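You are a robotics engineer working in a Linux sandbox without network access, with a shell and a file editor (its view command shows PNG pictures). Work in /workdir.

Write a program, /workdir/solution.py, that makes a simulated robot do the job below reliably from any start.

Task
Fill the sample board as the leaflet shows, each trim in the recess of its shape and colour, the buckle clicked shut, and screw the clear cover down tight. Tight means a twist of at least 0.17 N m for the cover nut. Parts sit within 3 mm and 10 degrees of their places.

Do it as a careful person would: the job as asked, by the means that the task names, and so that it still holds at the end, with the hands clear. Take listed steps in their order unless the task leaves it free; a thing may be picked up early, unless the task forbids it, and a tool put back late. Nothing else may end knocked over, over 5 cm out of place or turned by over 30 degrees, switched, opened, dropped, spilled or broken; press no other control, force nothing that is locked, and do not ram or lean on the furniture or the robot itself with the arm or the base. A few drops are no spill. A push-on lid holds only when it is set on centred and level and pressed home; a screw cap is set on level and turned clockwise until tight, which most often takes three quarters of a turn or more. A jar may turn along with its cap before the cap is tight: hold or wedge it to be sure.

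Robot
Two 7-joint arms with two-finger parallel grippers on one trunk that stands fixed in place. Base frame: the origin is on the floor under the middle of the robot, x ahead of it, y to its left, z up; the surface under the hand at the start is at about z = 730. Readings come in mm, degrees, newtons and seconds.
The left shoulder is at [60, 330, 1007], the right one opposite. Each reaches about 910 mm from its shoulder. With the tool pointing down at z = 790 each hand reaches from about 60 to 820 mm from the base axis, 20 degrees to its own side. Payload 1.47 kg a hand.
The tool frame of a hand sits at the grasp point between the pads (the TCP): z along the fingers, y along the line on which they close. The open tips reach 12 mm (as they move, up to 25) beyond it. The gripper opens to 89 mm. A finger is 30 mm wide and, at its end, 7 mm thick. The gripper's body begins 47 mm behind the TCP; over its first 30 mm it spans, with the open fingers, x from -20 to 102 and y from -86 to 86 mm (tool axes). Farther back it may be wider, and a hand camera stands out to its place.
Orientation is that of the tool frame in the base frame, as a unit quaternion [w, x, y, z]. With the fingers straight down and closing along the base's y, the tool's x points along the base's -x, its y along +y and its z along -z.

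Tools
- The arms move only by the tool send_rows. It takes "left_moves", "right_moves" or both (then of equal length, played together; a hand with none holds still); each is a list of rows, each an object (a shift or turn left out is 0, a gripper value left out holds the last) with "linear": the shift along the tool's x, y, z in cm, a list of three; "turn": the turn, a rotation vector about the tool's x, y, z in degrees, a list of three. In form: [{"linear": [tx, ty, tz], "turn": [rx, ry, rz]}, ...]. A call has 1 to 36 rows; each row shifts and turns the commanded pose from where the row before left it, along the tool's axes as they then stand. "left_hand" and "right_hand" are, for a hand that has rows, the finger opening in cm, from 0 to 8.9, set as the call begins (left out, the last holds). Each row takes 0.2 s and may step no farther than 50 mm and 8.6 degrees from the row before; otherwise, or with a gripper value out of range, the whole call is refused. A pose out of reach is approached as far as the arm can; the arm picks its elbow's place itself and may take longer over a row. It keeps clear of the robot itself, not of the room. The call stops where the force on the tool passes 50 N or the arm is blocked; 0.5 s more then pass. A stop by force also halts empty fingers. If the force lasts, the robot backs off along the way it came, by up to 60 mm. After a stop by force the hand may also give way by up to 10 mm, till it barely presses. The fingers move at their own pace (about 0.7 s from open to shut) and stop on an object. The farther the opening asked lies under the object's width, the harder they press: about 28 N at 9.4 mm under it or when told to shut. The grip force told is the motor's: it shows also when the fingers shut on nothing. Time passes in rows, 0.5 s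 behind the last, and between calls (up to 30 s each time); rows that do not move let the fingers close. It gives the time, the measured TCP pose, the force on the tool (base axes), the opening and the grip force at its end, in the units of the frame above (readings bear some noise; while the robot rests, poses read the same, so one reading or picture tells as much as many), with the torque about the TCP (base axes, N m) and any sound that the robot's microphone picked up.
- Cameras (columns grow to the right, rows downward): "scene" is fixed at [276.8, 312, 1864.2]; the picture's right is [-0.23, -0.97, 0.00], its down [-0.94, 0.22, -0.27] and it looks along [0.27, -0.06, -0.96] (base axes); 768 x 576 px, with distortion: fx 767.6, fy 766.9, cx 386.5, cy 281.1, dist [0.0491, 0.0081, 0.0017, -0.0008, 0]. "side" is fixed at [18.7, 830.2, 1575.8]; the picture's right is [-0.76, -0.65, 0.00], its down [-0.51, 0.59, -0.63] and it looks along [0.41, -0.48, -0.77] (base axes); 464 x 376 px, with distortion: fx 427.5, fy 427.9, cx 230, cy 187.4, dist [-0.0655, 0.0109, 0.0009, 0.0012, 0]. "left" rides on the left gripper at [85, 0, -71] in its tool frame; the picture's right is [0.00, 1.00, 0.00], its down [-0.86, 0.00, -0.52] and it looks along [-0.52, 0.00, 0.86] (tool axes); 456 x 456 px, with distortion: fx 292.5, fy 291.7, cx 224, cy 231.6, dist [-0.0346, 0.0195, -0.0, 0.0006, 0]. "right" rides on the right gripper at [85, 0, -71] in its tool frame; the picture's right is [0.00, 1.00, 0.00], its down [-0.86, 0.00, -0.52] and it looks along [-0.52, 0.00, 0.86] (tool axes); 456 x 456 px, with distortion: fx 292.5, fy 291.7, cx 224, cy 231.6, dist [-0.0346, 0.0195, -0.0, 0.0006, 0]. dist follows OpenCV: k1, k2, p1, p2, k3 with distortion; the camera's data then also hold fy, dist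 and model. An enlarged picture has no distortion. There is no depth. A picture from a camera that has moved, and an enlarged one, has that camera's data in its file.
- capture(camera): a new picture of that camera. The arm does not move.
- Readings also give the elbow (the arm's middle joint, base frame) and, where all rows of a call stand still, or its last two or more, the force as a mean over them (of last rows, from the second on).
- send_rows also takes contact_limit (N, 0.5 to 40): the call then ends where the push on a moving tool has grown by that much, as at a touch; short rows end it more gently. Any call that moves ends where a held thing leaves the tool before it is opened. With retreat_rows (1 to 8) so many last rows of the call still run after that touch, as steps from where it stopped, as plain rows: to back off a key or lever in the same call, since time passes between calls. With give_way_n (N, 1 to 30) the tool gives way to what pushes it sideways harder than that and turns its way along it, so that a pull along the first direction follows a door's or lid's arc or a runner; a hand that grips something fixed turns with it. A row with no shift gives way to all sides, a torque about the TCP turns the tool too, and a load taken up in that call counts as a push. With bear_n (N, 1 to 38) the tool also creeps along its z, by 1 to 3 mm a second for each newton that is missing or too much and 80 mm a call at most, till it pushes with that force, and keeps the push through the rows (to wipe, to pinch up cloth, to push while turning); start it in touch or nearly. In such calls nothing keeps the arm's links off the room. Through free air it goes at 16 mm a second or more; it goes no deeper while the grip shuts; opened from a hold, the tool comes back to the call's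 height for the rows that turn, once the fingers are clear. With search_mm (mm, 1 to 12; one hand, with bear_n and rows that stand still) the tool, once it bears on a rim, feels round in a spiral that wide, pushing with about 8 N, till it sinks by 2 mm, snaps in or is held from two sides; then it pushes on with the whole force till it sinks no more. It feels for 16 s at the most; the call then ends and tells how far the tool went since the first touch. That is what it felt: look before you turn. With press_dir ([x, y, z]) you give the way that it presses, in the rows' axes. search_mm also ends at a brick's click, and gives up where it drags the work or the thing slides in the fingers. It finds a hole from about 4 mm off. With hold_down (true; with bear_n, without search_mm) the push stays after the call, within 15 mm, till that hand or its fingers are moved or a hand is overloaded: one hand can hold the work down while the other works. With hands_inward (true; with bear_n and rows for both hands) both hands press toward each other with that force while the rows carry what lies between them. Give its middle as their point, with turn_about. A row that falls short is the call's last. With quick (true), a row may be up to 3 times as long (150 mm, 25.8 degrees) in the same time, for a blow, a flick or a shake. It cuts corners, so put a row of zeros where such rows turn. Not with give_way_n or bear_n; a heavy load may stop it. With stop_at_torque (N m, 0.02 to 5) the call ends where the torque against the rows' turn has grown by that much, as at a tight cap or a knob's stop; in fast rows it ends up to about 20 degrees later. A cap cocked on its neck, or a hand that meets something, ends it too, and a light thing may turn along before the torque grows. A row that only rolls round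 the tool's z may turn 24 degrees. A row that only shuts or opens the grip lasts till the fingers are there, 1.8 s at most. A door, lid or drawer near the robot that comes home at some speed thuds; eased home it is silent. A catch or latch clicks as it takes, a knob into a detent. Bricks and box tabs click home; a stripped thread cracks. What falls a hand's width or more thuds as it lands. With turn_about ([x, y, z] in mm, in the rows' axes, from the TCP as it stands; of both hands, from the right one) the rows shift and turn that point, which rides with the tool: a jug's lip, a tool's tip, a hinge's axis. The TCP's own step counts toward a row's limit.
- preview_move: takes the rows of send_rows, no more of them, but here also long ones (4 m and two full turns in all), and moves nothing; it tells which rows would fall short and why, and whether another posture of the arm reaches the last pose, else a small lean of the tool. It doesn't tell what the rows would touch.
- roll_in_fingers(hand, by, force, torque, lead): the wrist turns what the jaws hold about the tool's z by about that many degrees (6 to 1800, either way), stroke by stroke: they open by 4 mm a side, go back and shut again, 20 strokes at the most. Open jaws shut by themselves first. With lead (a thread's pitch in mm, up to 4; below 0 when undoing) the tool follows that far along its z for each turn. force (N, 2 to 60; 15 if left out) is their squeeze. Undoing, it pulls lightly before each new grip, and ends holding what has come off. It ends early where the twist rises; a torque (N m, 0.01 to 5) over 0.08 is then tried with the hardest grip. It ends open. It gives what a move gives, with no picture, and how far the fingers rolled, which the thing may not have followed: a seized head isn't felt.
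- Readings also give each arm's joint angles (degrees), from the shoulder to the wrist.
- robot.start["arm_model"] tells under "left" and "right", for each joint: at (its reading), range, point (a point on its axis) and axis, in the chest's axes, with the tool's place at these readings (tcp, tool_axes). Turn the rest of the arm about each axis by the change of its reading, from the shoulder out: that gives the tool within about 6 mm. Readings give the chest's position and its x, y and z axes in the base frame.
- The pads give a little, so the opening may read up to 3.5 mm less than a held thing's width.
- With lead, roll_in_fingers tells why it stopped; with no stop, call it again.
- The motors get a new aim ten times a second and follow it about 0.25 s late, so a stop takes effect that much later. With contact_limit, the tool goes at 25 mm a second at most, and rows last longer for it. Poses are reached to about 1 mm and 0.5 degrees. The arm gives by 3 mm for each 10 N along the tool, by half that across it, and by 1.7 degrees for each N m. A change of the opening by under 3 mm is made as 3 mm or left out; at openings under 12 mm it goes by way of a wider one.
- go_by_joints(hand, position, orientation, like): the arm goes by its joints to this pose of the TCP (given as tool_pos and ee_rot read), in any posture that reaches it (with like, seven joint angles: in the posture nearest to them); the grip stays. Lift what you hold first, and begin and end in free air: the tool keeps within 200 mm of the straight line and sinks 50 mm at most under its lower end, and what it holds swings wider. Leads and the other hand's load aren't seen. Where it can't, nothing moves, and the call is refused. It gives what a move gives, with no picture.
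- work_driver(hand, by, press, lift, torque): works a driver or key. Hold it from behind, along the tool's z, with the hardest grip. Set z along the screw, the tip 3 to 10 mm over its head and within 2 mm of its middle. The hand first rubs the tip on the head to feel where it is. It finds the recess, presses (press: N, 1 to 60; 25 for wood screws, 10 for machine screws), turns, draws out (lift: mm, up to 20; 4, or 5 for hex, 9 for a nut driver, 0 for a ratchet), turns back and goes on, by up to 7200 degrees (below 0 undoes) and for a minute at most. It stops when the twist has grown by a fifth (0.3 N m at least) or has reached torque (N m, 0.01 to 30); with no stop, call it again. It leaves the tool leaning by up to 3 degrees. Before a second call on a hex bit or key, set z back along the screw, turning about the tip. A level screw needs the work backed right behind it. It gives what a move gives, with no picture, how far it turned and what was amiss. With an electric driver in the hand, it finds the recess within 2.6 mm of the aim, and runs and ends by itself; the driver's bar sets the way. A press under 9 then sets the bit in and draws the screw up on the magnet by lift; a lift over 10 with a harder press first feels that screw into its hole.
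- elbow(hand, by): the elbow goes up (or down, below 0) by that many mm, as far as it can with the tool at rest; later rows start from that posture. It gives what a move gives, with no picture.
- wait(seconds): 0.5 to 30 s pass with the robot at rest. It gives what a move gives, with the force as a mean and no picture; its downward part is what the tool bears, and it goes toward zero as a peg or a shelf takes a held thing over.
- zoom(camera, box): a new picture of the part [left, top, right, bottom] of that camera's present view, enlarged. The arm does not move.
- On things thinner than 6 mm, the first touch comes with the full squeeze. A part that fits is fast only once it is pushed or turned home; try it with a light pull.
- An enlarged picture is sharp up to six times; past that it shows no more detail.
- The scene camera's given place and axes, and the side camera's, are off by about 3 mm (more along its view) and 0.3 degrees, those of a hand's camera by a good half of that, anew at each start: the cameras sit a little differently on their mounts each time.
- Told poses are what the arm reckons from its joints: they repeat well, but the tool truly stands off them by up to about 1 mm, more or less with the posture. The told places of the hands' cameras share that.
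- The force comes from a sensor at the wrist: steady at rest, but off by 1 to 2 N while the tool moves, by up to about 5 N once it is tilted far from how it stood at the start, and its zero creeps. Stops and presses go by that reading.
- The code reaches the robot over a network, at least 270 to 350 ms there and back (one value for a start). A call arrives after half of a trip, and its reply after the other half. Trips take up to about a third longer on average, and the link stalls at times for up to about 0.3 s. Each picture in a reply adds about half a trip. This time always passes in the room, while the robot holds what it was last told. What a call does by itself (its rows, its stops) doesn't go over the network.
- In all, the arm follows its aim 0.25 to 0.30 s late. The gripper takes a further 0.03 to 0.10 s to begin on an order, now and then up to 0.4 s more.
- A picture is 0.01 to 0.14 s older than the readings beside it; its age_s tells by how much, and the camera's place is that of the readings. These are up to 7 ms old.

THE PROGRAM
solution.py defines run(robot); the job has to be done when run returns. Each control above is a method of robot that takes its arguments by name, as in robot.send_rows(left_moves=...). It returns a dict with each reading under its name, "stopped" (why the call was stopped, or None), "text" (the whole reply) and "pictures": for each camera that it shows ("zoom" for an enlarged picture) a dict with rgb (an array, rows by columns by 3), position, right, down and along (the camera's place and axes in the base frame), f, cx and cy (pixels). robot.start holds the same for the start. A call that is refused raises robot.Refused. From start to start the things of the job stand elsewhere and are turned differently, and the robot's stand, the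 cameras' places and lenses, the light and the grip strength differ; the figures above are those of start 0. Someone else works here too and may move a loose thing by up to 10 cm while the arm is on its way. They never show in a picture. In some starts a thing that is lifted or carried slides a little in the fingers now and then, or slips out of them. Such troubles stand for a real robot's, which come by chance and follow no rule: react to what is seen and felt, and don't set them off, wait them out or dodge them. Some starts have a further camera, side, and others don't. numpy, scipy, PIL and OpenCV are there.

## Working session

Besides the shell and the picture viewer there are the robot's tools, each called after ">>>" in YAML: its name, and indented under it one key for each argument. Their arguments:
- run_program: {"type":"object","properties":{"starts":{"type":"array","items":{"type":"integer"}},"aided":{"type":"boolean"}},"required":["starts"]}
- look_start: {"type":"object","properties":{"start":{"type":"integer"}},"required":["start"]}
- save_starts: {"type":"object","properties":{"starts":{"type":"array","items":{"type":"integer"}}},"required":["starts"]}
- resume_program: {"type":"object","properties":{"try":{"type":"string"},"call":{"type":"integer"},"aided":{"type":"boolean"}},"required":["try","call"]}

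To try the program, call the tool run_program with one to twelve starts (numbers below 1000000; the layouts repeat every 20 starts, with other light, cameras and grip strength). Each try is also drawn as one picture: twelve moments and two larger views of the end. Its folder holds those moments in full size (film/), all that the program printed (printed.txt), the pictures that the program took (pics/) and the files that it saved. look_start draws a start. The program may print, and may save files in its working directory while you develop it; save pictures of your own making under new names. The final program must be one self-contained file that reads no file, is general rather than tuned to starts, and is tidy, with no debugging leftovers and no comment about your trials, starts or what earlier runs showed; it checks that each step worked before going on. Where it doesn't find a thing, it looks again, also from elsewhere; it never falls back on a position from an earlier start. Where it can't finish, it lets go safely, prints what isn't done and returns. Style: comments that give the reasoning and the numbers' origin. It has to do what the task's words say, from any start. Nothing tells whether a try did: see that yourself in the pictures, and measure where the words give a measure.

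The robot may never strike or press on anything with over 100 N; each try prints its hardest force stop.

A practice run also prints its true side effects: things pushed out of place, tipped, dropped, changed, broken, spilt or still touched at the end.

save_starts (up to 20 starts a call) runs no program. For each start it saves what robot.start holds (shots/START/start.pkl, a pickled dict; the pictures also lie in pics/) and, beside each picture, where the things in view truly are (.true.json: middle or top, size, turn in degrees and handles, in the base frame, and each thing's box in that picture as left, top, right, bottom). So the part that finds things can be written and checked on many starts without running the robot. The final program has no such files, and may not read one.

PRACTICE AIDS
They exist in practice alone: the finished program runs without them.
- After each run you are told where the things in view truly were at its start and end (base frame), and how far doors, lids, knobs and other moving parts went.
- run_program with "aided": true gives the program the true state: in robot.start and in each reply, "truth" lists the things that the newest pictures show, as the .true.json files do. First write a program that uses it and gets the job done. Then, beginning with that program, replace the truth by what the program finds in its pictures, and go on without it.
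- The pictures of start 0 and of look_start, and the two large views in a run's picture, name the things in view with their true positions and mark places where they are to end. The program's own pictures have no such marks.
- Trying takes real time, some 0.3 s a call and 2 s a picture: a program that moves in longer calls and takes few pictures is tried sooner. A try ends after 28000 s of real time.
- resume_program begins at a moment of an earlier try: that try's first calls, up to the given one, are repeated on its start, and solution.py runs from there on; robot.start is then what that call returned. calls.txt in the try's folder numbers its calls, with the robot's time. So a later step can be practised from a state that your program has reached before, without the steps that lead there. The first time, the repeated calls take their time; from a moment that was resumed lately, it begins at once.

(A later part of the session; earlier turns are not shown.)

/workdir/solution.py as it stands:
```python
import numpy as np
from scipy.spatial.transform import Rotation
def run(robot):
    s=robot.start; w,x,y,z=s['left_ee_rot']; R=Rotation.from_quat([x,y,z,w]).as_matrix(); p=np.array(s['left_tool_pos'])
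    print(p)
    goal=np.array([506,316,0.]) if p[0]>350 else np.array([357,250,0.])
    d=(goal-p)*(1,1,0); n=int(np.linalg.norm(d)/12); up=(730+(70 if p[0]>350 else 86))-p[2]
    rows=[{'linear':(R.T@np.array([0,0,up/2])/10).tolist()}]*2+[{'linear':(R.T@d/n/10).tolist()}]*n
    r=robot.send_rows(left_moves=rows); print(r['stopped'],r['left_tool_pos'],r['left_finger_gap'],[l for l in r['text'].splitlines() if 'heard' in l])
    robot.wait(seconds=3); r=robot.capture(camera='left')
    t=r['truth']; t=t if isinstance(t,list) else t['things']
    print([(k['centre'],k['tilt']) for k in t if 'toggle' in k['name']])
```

```bash
cd /workdir && ls src dev && wc -l src/* && cat dev/build.sh && cat src/a_geometry.py src/b_*.py
```

```text
dev:
ba.npy
ba.py
build.sh
c1.py
c2.py
c3.py
c4.py
c5.py
c6.py
c7.py
c8.py
col.py
core.py
d1.py
d2.py
d3.py
d4.py
d5.py
d6.py
d7.py
d8.py
d9.py
dims.py
dims2.py
e1.py
e2.py
e3.py
e4.py
e_buckle.py
e_cover.py
ev.sh
ext.py
f1.py
f2.py
f3.py
f4.py
f5.py
f6.py
f7.py
fake.py
fing.npy
fing.py
fing2.py
fing3.py
g1.py
g2.py
g3.py
g4.py
g5.py
g6.py
g7.py
g8.py
g9.py
geo.py
h0.py
h1.py
i1.py
i2.py
i3.py
joined.py
k.py
l2.sh
lg.sh
lib0.py
m0.png
m1.png
m2.png
m3.png
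m4.png
mont.py
orthos.npy
p1.py
p2.py
p3.py
p4.py
p5.py
p6.py
p7.py
parts.py
rec.py
see.py
sl.py
src_025
src_028
su.sh
sub.py
t1.py
t2.py
t3.py
tog.pkl
tr.py
v.png
v1.png
vw.py

src:
a_geometry.py
b_vision.py
c_finding.py
d_arm.py
e_bench.py
f_handler.py
g_job.py
   278 src/a_geometry.py
   190 src/b_vision.py
   353 src/c_finding.py
   318 src/d_arm.py
   395 src/e_bench.py
   287 src/f_handler.py
   360 src/g_job.py
  2181 total
#!/bin/bash
# usage: build.sh [dev harness files...]
cd /workdir; cat src/*.py "$@" > solution.py; python3 -m py_compile solution.py && wc -l solution.py; rm -rf __pycache__
"""Fill the sample board, click the buckle shut and screw the cover down.

The scene camera tells roughly where things lie.  Every grasp and every fit is
then measured with the camera of the hand that does it, by laying a model of
the part over the edges in an enlarged picture.

Lengths are in mm and angles in degrees.  A pose is a 4 x 4 matrix in the base
frame's axes, with z counted from the table top.  Sizes of things were measured
in rectified close-ups unless a comment names another source.
"""
import itertools
from collections import namedtuple
from contextlib import suppress
from copy import copy
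from functools import cache, cached_property

import cv2
import numpy as np
from numpy.linalg import inv, norm
from scipy.spatial import ConvexHull
from scipy.spatial.transform import Rotation


class Setback(Exception):
    """A step did not work; it may be tried again."""


# ---------------------------------------------------------------- geometry

def shift(x=0.0, y=0.0, z=0.0):
    pose = np.eye(4)
    pose[:3, 3] = x, y, z
    return pose


def turn(x=0.0, y=0.0, z=0.0):
    """The pose turned by a rotation vector."""
    pose = np.eye(4)
    pose[:3, :3] = cv2.Rodrigues(np.radians([float(x), float(y), float(z)]))[0]
    return pose


def level(x, y, z, yaw):
    return shift(x, y, z) @ turn(z=yaw)


def apply(pose, points):
    return np.asarray(points, float) @ pose[:3, :3].T + pose[:3, 3]


def rotation_of(pose):
    return Rotation.from_matrix(pose[:3, :3]).as_rotvec(degrees=True)


def between(first, last, share):
    way, swing = last[:3, 3] - first[:3, 3], rotation_of(inv(first) @ last)
    return shift(*way * share) @ first @ turn(*swing * share)


def bearing(vector):
    return np.degrees(np.arctan2(vector[1], vector[0]))


def yaw_of(pose):
    """Read off the y axis, which stays level when a hand leans or a part lies."""
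    return bearing(pose[:3, 1]) - 90


def tilt_of(pose):
    return np.degrees(np.arccos(np.clip(pose[2, 2], -1, 1)))


def wrap(angle, period=360):
    return (angle + period / 2) % period - period / 2


def apart(first, second):
    """The distance between two poses, seen from above."""
    return norm(first[:2, 3] - second[:2, 3])


def arc(radius, first=0, last=360, centre=(0, 0), step=10):
    angles = np.radians(np.linspace(first, last, int(abs(last - first) / step) + 1))
    return np.c_[np.cos(angles), np.sin(angles)] * radius + centre


def rounded(left, right, low, high, low_radius=0.0, high_radius=None):
    """A rectangle with round corners."""
    a, b = low_radius, low_radius if high_radius is None else high_radius
    return np.vstack([arc(b, 0, 90, (right - b, high - b)), arc(b, 90, 180, (left + b, high - b)),
                      arc(a, 180, 270, (left + a, low + a)), arc(a, 270, 360, (right - a, low + a))])


def at_height(loop, z):
    return np.c_[np.asarray(loop, float), np.full(len(loop), float(z))]


def prism(loop, low, high):
    return np.vstack([at_height(loop, low), at_height(loop, high)])


def box(xs, ys, zs):
    return np.array(list(itertools.product(xs, ys, zs)), float)


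def lathe(*profile, centre=(0, 0)):
    """A round solid from (radius, height) pairs."""
    return np.vstack([at_height(arc(radius, centre=centre), z) for radius, z in profile])


def hull_order(points):
    return cv2.convexHull(np.ascontiguousarray(points[:, :2], np.float32), returnPoints=False)[:, 0]


def hull(points):
    return points[hull_order(points), :2]


def grown(loop, margin):
    """The convex hull of a loop, wider by a margin all round."""
    return hull((hull(loop)[:, None] + arc(margin, step=15)).reshape(-1, 2))


def depth_inside(polygon, points):
    """How far points lie inside a convex polygon as hull() gives it; negative outside."""
    sides = np.roll(polygon, -1, 0) - polygon
    long_enough = norm(sides, axis=1) > 1e-3
    sides, corners = sides[long_enough], polygon[long_enough]
    inward = np.c_[-sides[:, 1], sides[:, 0]] / norm(sides, axis=1)[:, None]
    return (points[..., :2] @ inward.T - (corners * inward).sum(1)).min(-1)


# ---------------------------------------------------------------- the things

class Shape:
    """A thing's form, standing on z = 0 and turned as it goes on the board.

    solids  corner points of the convex pieces that it is made of
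    marks   closed lines that show as edges, on its underside (z = 0) or on upward faces
    free    how much of its foot the finger tips leave free
    handle  how far from its middle, along x, the fingers take it
    """

    def __init__(self, solids, marks=(), free=0.0, handle=0.0, is_round=False):
        self.solids, self.marks, self.free, self.round = list(solids), list(marks), free, is_round
        self.rests = (0, 90, 180) if is_round else (0,)     # turns about y in which it may come to rest
        self.points = np.vstack(self.solids)
        self.length, self.width, _ = np.ptp(self.points, axis=0)
        self.height = self.points[:, 2].max()
        self.middle = np.array([0, 0, self.height / 2])
        self.handle = self.middle + (handle, 0, 0)
        self.radius = norm(self.points - self.middle, axis=1).max()

    def at(self, pose):
        return [apply(pose, solid) for solid in self.solids]

    def resting(self, x, y, floor, yaw, rest=0):
        """Its pose when it rests on a floor with its middle over x, y."""
        pose = turn(z=yaw) @ turn(y=rest) @ shift(*-self.middle)
        return shift(x, y, floor - apply(pose, self.points)[:, 2].min()) @ pose

    @cached_property
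    def skin(self):
        """Points spread over its surface."""
        corners = np.vstack([solid[ConvexHull(solid).simplices] for solid in self.solids])
        points = np.linspace(corners, np.roll(corners, 1, 1), 13)[:-1].reshape(-1, 3)
        return points[np.unique(np.rint(points * (1, 1, 1.5)), axis=0, return_index=True)[1]]


def rope_lock():
    """A superelliptic body with two cord holes, and a thinner plunger that stands out."""
    circle = arc(1, step=6)
    oval = np.sign(circle) * abs(circle) ** (2 / 2.7)
    body, rim = oval * (21.05, 14.5) + (0, 4.3), oval * (20.7, 14.15) + (0, 4.3)
    tab, tab_rim = rounded(-18, 18, -18.5, 0, 9, 0), rounded(-17.7, 17.7, -18.2, 0, 8.7, 0)
    solids = [np.vstack([prism(body, 0.35, 10.75), prism(rim, 0, 11.1)]),
              np.vstack([prism(tab, 2.7, 8.5), prism(tab_rim, 2.4, 8.8)])]
    holes = [at_height(arc(3.95, centre=(u, 0.6)), 10.8) for u in (-9.65, 9.65)]
    return Shape(solids, holes + [at_height((body + rim) / 2, 11)], free=4.5)


def strap_ring(strap):
    """A half circle on 10 mm of straight side, with a wall of 4.5 mm."""
    u, v = strap / 2 + 4.5, strap / 4 + 7.25
    hole = rounded(4.5 - u, u - 4.5, 4.5 - v, v - 4.5, 0.3, u - 4.5)
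    outline = rounded(-u, u, -v, v, 2.5, u)
    return Shape([prism(outline, 0, 6)], [at_height(hole, 6), at_height(outline, 6)], free=2.0)


def ladder_buckle(strap):
    """A plate 8 mm wider than its strap, with two slots by its square end."""
    u, v = strap / 2 + 4, 0.275 * strap + 11
    slots = [at_height(rounded(4 - u, u - 4, low - v, high - v, 1.5), 8)
             for low, high in ((4.4, 8.6), (12.6, 17.3))]
    outline = rounded(-u, u, -v, v, 3, 9)
    return Shape([prism(outline, 0, 8)], slots + [at_height(outline, 8)], free=3.2)


def mirrored(half):
    half = np.array(half, float)
    return np.vstack([half, half[::-1] * (1, -1)])


def buckle_socket():
    """Tail, waist and mouth; the mouth opens toward +x."""
    tail, mouth = [(-19.95, 11), (-10, 16), (-5.9, 16)], [(7.3, 16), (19.85, 16)]
    notch = arc(7.4, -150, -30, (0.6, 19.45))
    pieces = [tail + [notch[3]], [(-8, 12.15), (8, 12.15)], [notch[-4]] + mouth]
    slot = at_height(rounded(-16.15, -12.45, -10.1, 10.1, 0.8), 13.1)
    return Shape([prism(mirrored(piece), 0.1, 13.3) for piece in pieces], [slot], free=5.0)


def buckle_plug():
    """A slotted head with three prongs toward -x."""
    prong = np.array([(5, 9.5), (-12.3, 9.5), (-22.8, 7.7), (-22.8, 9.5), (-18.1, 12.8), (5, 12.8)])
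    pieces = [prong[[0, 1, 4, 5]], prong[[1, 2, 3, 4]] + [(1, 0), (0, 0), (0, 0), (0.3, 0)]]
    solids = [prism(piece * (1, side), 0.5, 6.8) for piece in pieces for side in (1, -1)]
    solids += [prism(rounded(-18, 7, -2.5, 2.5, 2), 0.5, 6.8),
               prism(rounded(4, 22.8, -15.9, 15.9, 3), 0, 7.2)]
    slots = [at_height(rounded(u, u + 3.7, -12.5, 12.5, 1), 7.2) for u in (8.5, 15)]
    return Shape(solids, slots, free=1.5, handle=20)


LOCK, SOCKET, PLUG = rope_lock(), buckle_socket(), buckle_plug()
SOCKET_HALF, PLUG_HALF = SOCKET.length / 2, PLUG.length / 2
PLUG_HOME = shift(15.9, 0, 3.1)     # the plug in the socket's frame when the buckle is shut
RINGS = {strap: strap_ring(strap) for strap in (38, 25, 20)}
LADDERS = {strap: ladder_buckle(strap) for strap in (38, 25, 20)}
TOGGLE = Shape([lathe((6.55, 0), (7.5, 1.5), (7.5, 17), (6.75, 18)), lathe((5.2, 17), (5.2, 22)),
                lathe((6.8, 21.85), (6.8, 24.55), (5.1, 26))], free=9.0, is_round=True)
NUT = Shape([lathe((6.8, 0), (6.8, 5)), lathe((10.75, 3.8), (10.75, 12.4), (10.4, 12.8))],
            [lathe(circle) for circle in ((3.4, 12.8), (10.4, 12.8), (3.4, 0), (6.8, 0))],
            free=4.0, is_round=True)

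# The rings and ladder buckles wait on the two rails of a wooden rack.
RACK_TOP, RAIL_TOP, RAILS = 12.0, 19.0, np.array([2.0, -63.0])
RACK = Shape([prism(rounded(-115, 115, -90, 90), 0, RACK_TOP)]
             + [prism(rounded(-110, 110, y - 7, y + 7), RACK_TOP, RAIL_TOP) for y in RAILS])

# The board's own frame has its origin on the table under its middle, x along its
# rows (to the right as one reads it) and y toward the row of rope locks.
BOARD_HALF, BOARD_TOP, RECESS_DEPTH = np.array([148.0, 107.0]), 15.0, 3.0
POST_TOP, COVER_THICK = 41.0, 3.0
STUDS = np.array([(137.0, 96.0), (-137.0, -96.0)])
POSTS = np.vstack([STUDS, STUDS * (1, -1)])
POST = lathe((6, BOARD_TOP), (6, POST_TOP - 0.5), (5.5, POST_TOP))
STUD = Shape([lathe((3, 0), (3, 12), (2, 13))], [lathe((2, 13))])      # stands on its post
THREAD_START = 8.4      # how high over the post a nut rests before it is turned
BOARD = Shape([prism(rounded(-148, 148, -107, 107), 0, BOARD_TOP)]
              + [POST + (*post, 0) for post in POSTS] + [STUD.points + (*stud, POST_TOP) for stud in STUDS],
              [at_height(rounded(-148, 148, -107, 107), BOARD_TOP)])
# The clear cover shows by its dark frame, the rings round its holes and its knob.
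KNOB = Shape([lathe((12, 10), (12, 22.7), (9.7, 25))], free=7.0, is_round=True)
PANE = box(np.linspace(-146, 146, 20), np.linspace(-105, 105, 15), (0,))    # tells what it would touch
COVER = Shape([np.vstack([prism(rounded(-148, 148, -107, 107, 5), 0, COVER_THICK), PANE])],
              [at_height(rounded(-144, 144, -103, 103), COVER_THICK)]
              + [lathe((radius, COVER_THICK), centre=stud) for radius in (3.9, 5.9) for stud in STUDS])

Trim = namedtuple("Trim", "name shape colour seat")     # seat: its pose in the board's frame


def trims():
    """What goes into the recesses, in the leaflet's order."""
    floor = BOARD_TOP - RECESS_DEPTH
    for colour, x in (("blue", 100), ("green", 50), ("yellow", 0), ("red", -50), ("white", -100)):
        yield Trim(f"{colour} rope lock", LOCK, colour, shift(x, 73.45, floor))
    for strap, x in ((38, 111), (25, 62), (20, 22)):
        yield Trim(f"{strap} mm strap ring", RINGS[strap], "black", shift(x, 12, floor))
    for strap, x in ((38, -33), (25, -80), (20, -118)):
        yield Trim(f"{strap} mm ladder buckle", LADDERS[strap], "black", shift(x, 12, floor))
    yield Trim("buckle socket", SOCKET, "black", shift(42, -58, floor))
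    for colour, x in (("pink", -28), ("purple", -66), ("orange", -104)):
        yield Trim(f"{colour} toggle", TOGGLE, colour, shift(x, -58, floor))


# A recess has its trim's outline with this much play all round.
RIMS = [at_height(grown(apply(trim.seat, trim.shape.points), 0.6 if trim.shape.round else 0.85),
                  BOARD_TOP) for trim in trims()]


# ---------------------------------------------------------------- pictures

class View:
    """An undistorted picture and the pose of its camera (x right, y down, z ahead)."""

    def __init__(self, rgb, pose, focal, centre, table=None):
        self.rgb, self.pose, self.focal, self.centre = rgb, pose, focal, np.array(centre, float)
        self.table = table_tone(rgb, otherwise=table)
        self.size = np.array(rgb.shape[1::-1])
        self.blind = np.zeros(rgb.shape[:2], bool)      # where the robot hides the room
        self.slabs = []     # outline and height of what may hide low things behind it

    def project(self, points):
        seen = (np.asarray(points, float) - self.pose[:3, 3]) @ self.pose[:3, :3]
        return self.centre + self.focal * seen[..., :2] / np.maximum(seen[..., 2:], 5.0)

    def on_plane(self, pixels, z):
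        """Where the rays through some pixels meet a level plane."""
        flat = (np.asarray(pixels, float) - self.centre) / self.focal
        rays = flat @ self.pose[:3, :2].T + self.pose[:3, 2]
        return self.pose[:3, 3] + rays * (z - self.pose[2, 3]) / np.minimum(rays[..., 2:], -1e-3)

    def pixel_size(self, points):
        return (np.asarray(points, float) - self.pose[:3, 3]) @ self.pose[:3, 2] / self.focal

    def shows(self, points):
        pixels = np.rint(self.project(points)).astype(int)
        within = ((pixels >= 2) & (pixels < self.size - 2)).all(-1)
        pixels = np.clip(pixels, 0, self.size - 1)
        return within & ~self.blind[pixels[..., 1], pixels[..., 0]]

    def shows_past_slabs(self, points):
        shown, pixels = self.shows(points), self.project(points)
        for outline, top in self.slabs:
            shown &= (points[:, 2] > top - 2) | (depth_inside(outline, self.on_plane(pixels, top)) < 0)
        return shown

    def without(self, solids, margin=1.5):
        """The same picture, blind to convex solids and a margin round them."""
        other = copy(self)
        other.smooth, other.blind = self.smooth, self.blind.copy()
        for solid in solids:
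            pixels = grown(self.project(solid), margin / max(self.pixel_size(solid[0]), 0.02))
            fill(other.blind.view(np.uint8), pixels)
        return other

    @cached_property
    def smooth(self):
        return cv2.GaussianBlur(self.rgb.astype(np.float32), (0, 0), 0.9)


def fill(image, pixels, value=1):
    corners = np.rint(np.clip(hull(pixels), -2e4, 2e4) * 16).astype(np.int32)
    cv2.fillConvexPoly(image, corners, value, shift=4)


def sample(image, pixels, how=cv2.INTER_LINEAR, border=cv2.BORDER_REPLICATE):
    return cv2.remap(image, pixels.astype(np.float32), None, how, borderMode=border)


def disc(radius):
    return cv2.getStructuringElement(cv2.MORPH_ELLIPSE, (2 * int(round(radius)) + 1,) * 2)


def vertex(before, peak, after):
    """Where a parabola through three samples peaks, from the middle one."""
    return np.clip((before - after) / np.minimum(2 * (before - 2 * peak + after), -1e-9), -1, 1)


def along_loop(loop, pixels, step):
    """Evenly spread points of a closed line, and its normals there in the picture."""
    sides = np.roll(pixels, -1, 0) - pixels
    lengths = norm(sides, axis=1) + 1e-9
    ends = np.cumsum(lengths)
    stations = np.arange(step / 2, ends[-1], step)
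    side = np.searchsorted(ends, stations)
    share = (1 - (ends[side] - stations) / lengths[side])[:, None]
    points = loop[side] * (1 - share) + np.roll(loop, -1, 0)[side] * share
    return points, (sides[:, ::-1] * (1, -1) / lengths[:, None])[side]


def joined(edges):
    return tuple(np.vstack(column) for column in zip(*edges))


def visible_edges(view, shape, pose, spacing=None):
    """Points of a shape's outline and marks as a camera sees them, with their normals."""
    step = (spacing or min(shape.radius / 20, 2.5)) / max(view.pixel_size(pose[:3, 3]), 0.02)
    outlines = []
    for solid in shape.solids:
        pixels = view.project(apply(pose, solid))
        order = hull_order(pixels)
        outlines.append((solid[order], pixels[order]))
    found = []
    for loop, pixels in outlines:
        points, normals = along_loop(loop, pixels, step)
        beyond = view.project(apply(pose, points)) + normals
        outer = np.ones(len(points), bool)
        for _, other in outlines:
            outer &= depth_inside(other, beyond) < 0
        found.append((points[outer], normals[outer]))
    eye = apply(inv(pose), view.pose[:3, 3])
    found += [along_loop(mark, view.project(apply(pose, mark)), step) for mark in shape.marks
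              if (eye[2] if mark[0, 2] > 0 else -eye[2]) > 0.3 * norm(eye)]
    return joined(found)


def proud_edges(view, shape, pose):
    """The edges of a trim that show when its foot is in a recess."""
    points, normals = visible_edges(view, shape, pose)
    proud = points[:, 2] > RECESS_DEPTH - 0.5
    return points[proud], normals[proud]


def recess_edges(view, _, board, rims=RIMS):
    """The bounds of the recesses' floors: the rim on the camera's side, the wall's foot opposite."""
    eye, found = apply(inv(board), view.pose[:3, 3]), []
    for rim in rims:
        points, outward = along_loop(rim, rim[:, :2], 1.5)
        points[((eye - points)[:, :2] * outward).sum(1) < 0, 2] -= RECESS_DEPTH
        ahead = points + at_height(outward[:, ::-1] * (-0.1, 0.1), 0)
        sides = view.project(apply(board, ahead)) - view.project(apply(board, points))
        found.append((points, sides[:, ::-1] * (1, -1) / (norm(sides, axis=1)[:, None] + 1e-9)))
    return joined(found)


def nearest_edges(view, pixels, normals, reach):
    """How far along each normal the likeliest edge lies (pixels), and how plain it is (0 to 1)."""
    half = int(np.ceil(1.6 * reach)) + 2
    offsets = np.arange(-half, half + 0.1, 0.5)
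    lines = pixels[:, None] + offsets[:, None] * normals[:, None]
    sideways = (normals[:, ::-1] * (1, -1))[:, None]
    colours = sum(sample(view.smooth, lines + k * sideways) for k in (-1.5, 0, 1.5)) / 3
    slope = norm(colours[:, 2:] - colours[:, :-2], axis=2)
    # Contrast is taken against the brightness, so that edges in shadow count as well.
    # Grain stays under 0.02; from 0.12 on an edge is plain and only nearness decides.
    contrast = (slope / (norm(colours[:, 1:-1], axis=2) + 25))[:, 1:-1]
    peak = (slope[:, 1:-1] >= slope[:, :-2]) & (slope[:, 1:-1] > slope[:, 2:]) & (contrast > 0.02)
    merit = peak * np.minimum(contrast, 0.12) * np.exp(-0.5 * (offsets[2:-2] / reach) ** 2)
    best, rows = merit.argmax(1), np.arange(len(pixels))
    fine = vertex(slope[rows, best], slope[rows, best + 1], slope[rows, best + 2])
    return offsets[best + 2] + fine / 2, np.minimum((peak * contrast)[rows, best] / 0.06, 1)


Fit = namedtuple("Fit", "pose support")     # support: the share of the edges that were found

# How far a fit may move a thing along and about x, y and z, as standard deviations.
ON_FLOOR = (10, 10, 0, 0, 0, 20)
ANY_WAY = (10, 10, 10, 15, 15, 20)


def refine(views, shape, pose, freedom=ON_FLOOR, reach=2.0, axes=np.eye(3), edges=visible_edges):
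    """Move a shape until its edges lie on those in the pictures, looking ever nearer."""
    spread = np.maximum(np.r_[freedom[:3], np.radians(freedom[3:])], 1e-6)
    moved, support = np.zeros(6), 0.0
    for near in np.geomspace(reach, 0.25, 7):
        slopes, misses, slack, plain = [], [], [], []
        middle = apply(pose, shape.middle)
        for view in views:
            points, normals = edges(view, shape, pose)
            points = apply(pose, points)
            shown = view.shows_past_slabs(points)
            if shown.sum() < 8:
                continue
            points, normals = points[shown], normals[shown]
            pixels, size = view.project(points), view.pixel_size(points)
            offsets, strengths = nearest_edges(view, pixels, normals, max(near / size.mean(), 1.2))
            outward = (normals * (pixels - view.centre)).sum(1) / view.focal
            across = np.c_[normals, -outward] @ view.pose[:3, :3].T
            slopes.append(np.c_[across @ axes, np.cross(points - middle, across) @ axes])
            misses.append(offsets * size)
            slack.append(np.maximum(0.25, 0.9 * size))
            plain.append(strengths)
        if not slopes:
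            return Fit(pose, 0.0)
        slopes, misses, slack, plain = map(np.concatenate, (slopes, misses, slack, plain))
        step = np.zeros(6)
        for _ in range(4):
            # Neighbouring points err alike: all together count as 20 readings.
            weights = 20 * plain / len(plain) / (slack / 2.5) ** 2
            weights = weights / (1 + ((misses - slopes @ step) / np.maximum(near / 2, slack / 2)) ** 2)
            step = np.linalg.solve((slopes.T * weights) @ slopes + np.diag(spread ** -2.0),
                                   (slopes.T * weights) @ misses - moved / spread ** 2)
        moved += step
        pose = (shift(*(middle + axes @ step[:3])) @ turn(*np.degrees(axes @ step[3:]))
                @ shift(*-middle) @ pose)
        support = np.mean(plain / (1 + ((misses - slopes @ step) / slack) ** 4))
    return Fit(pose, support)
```

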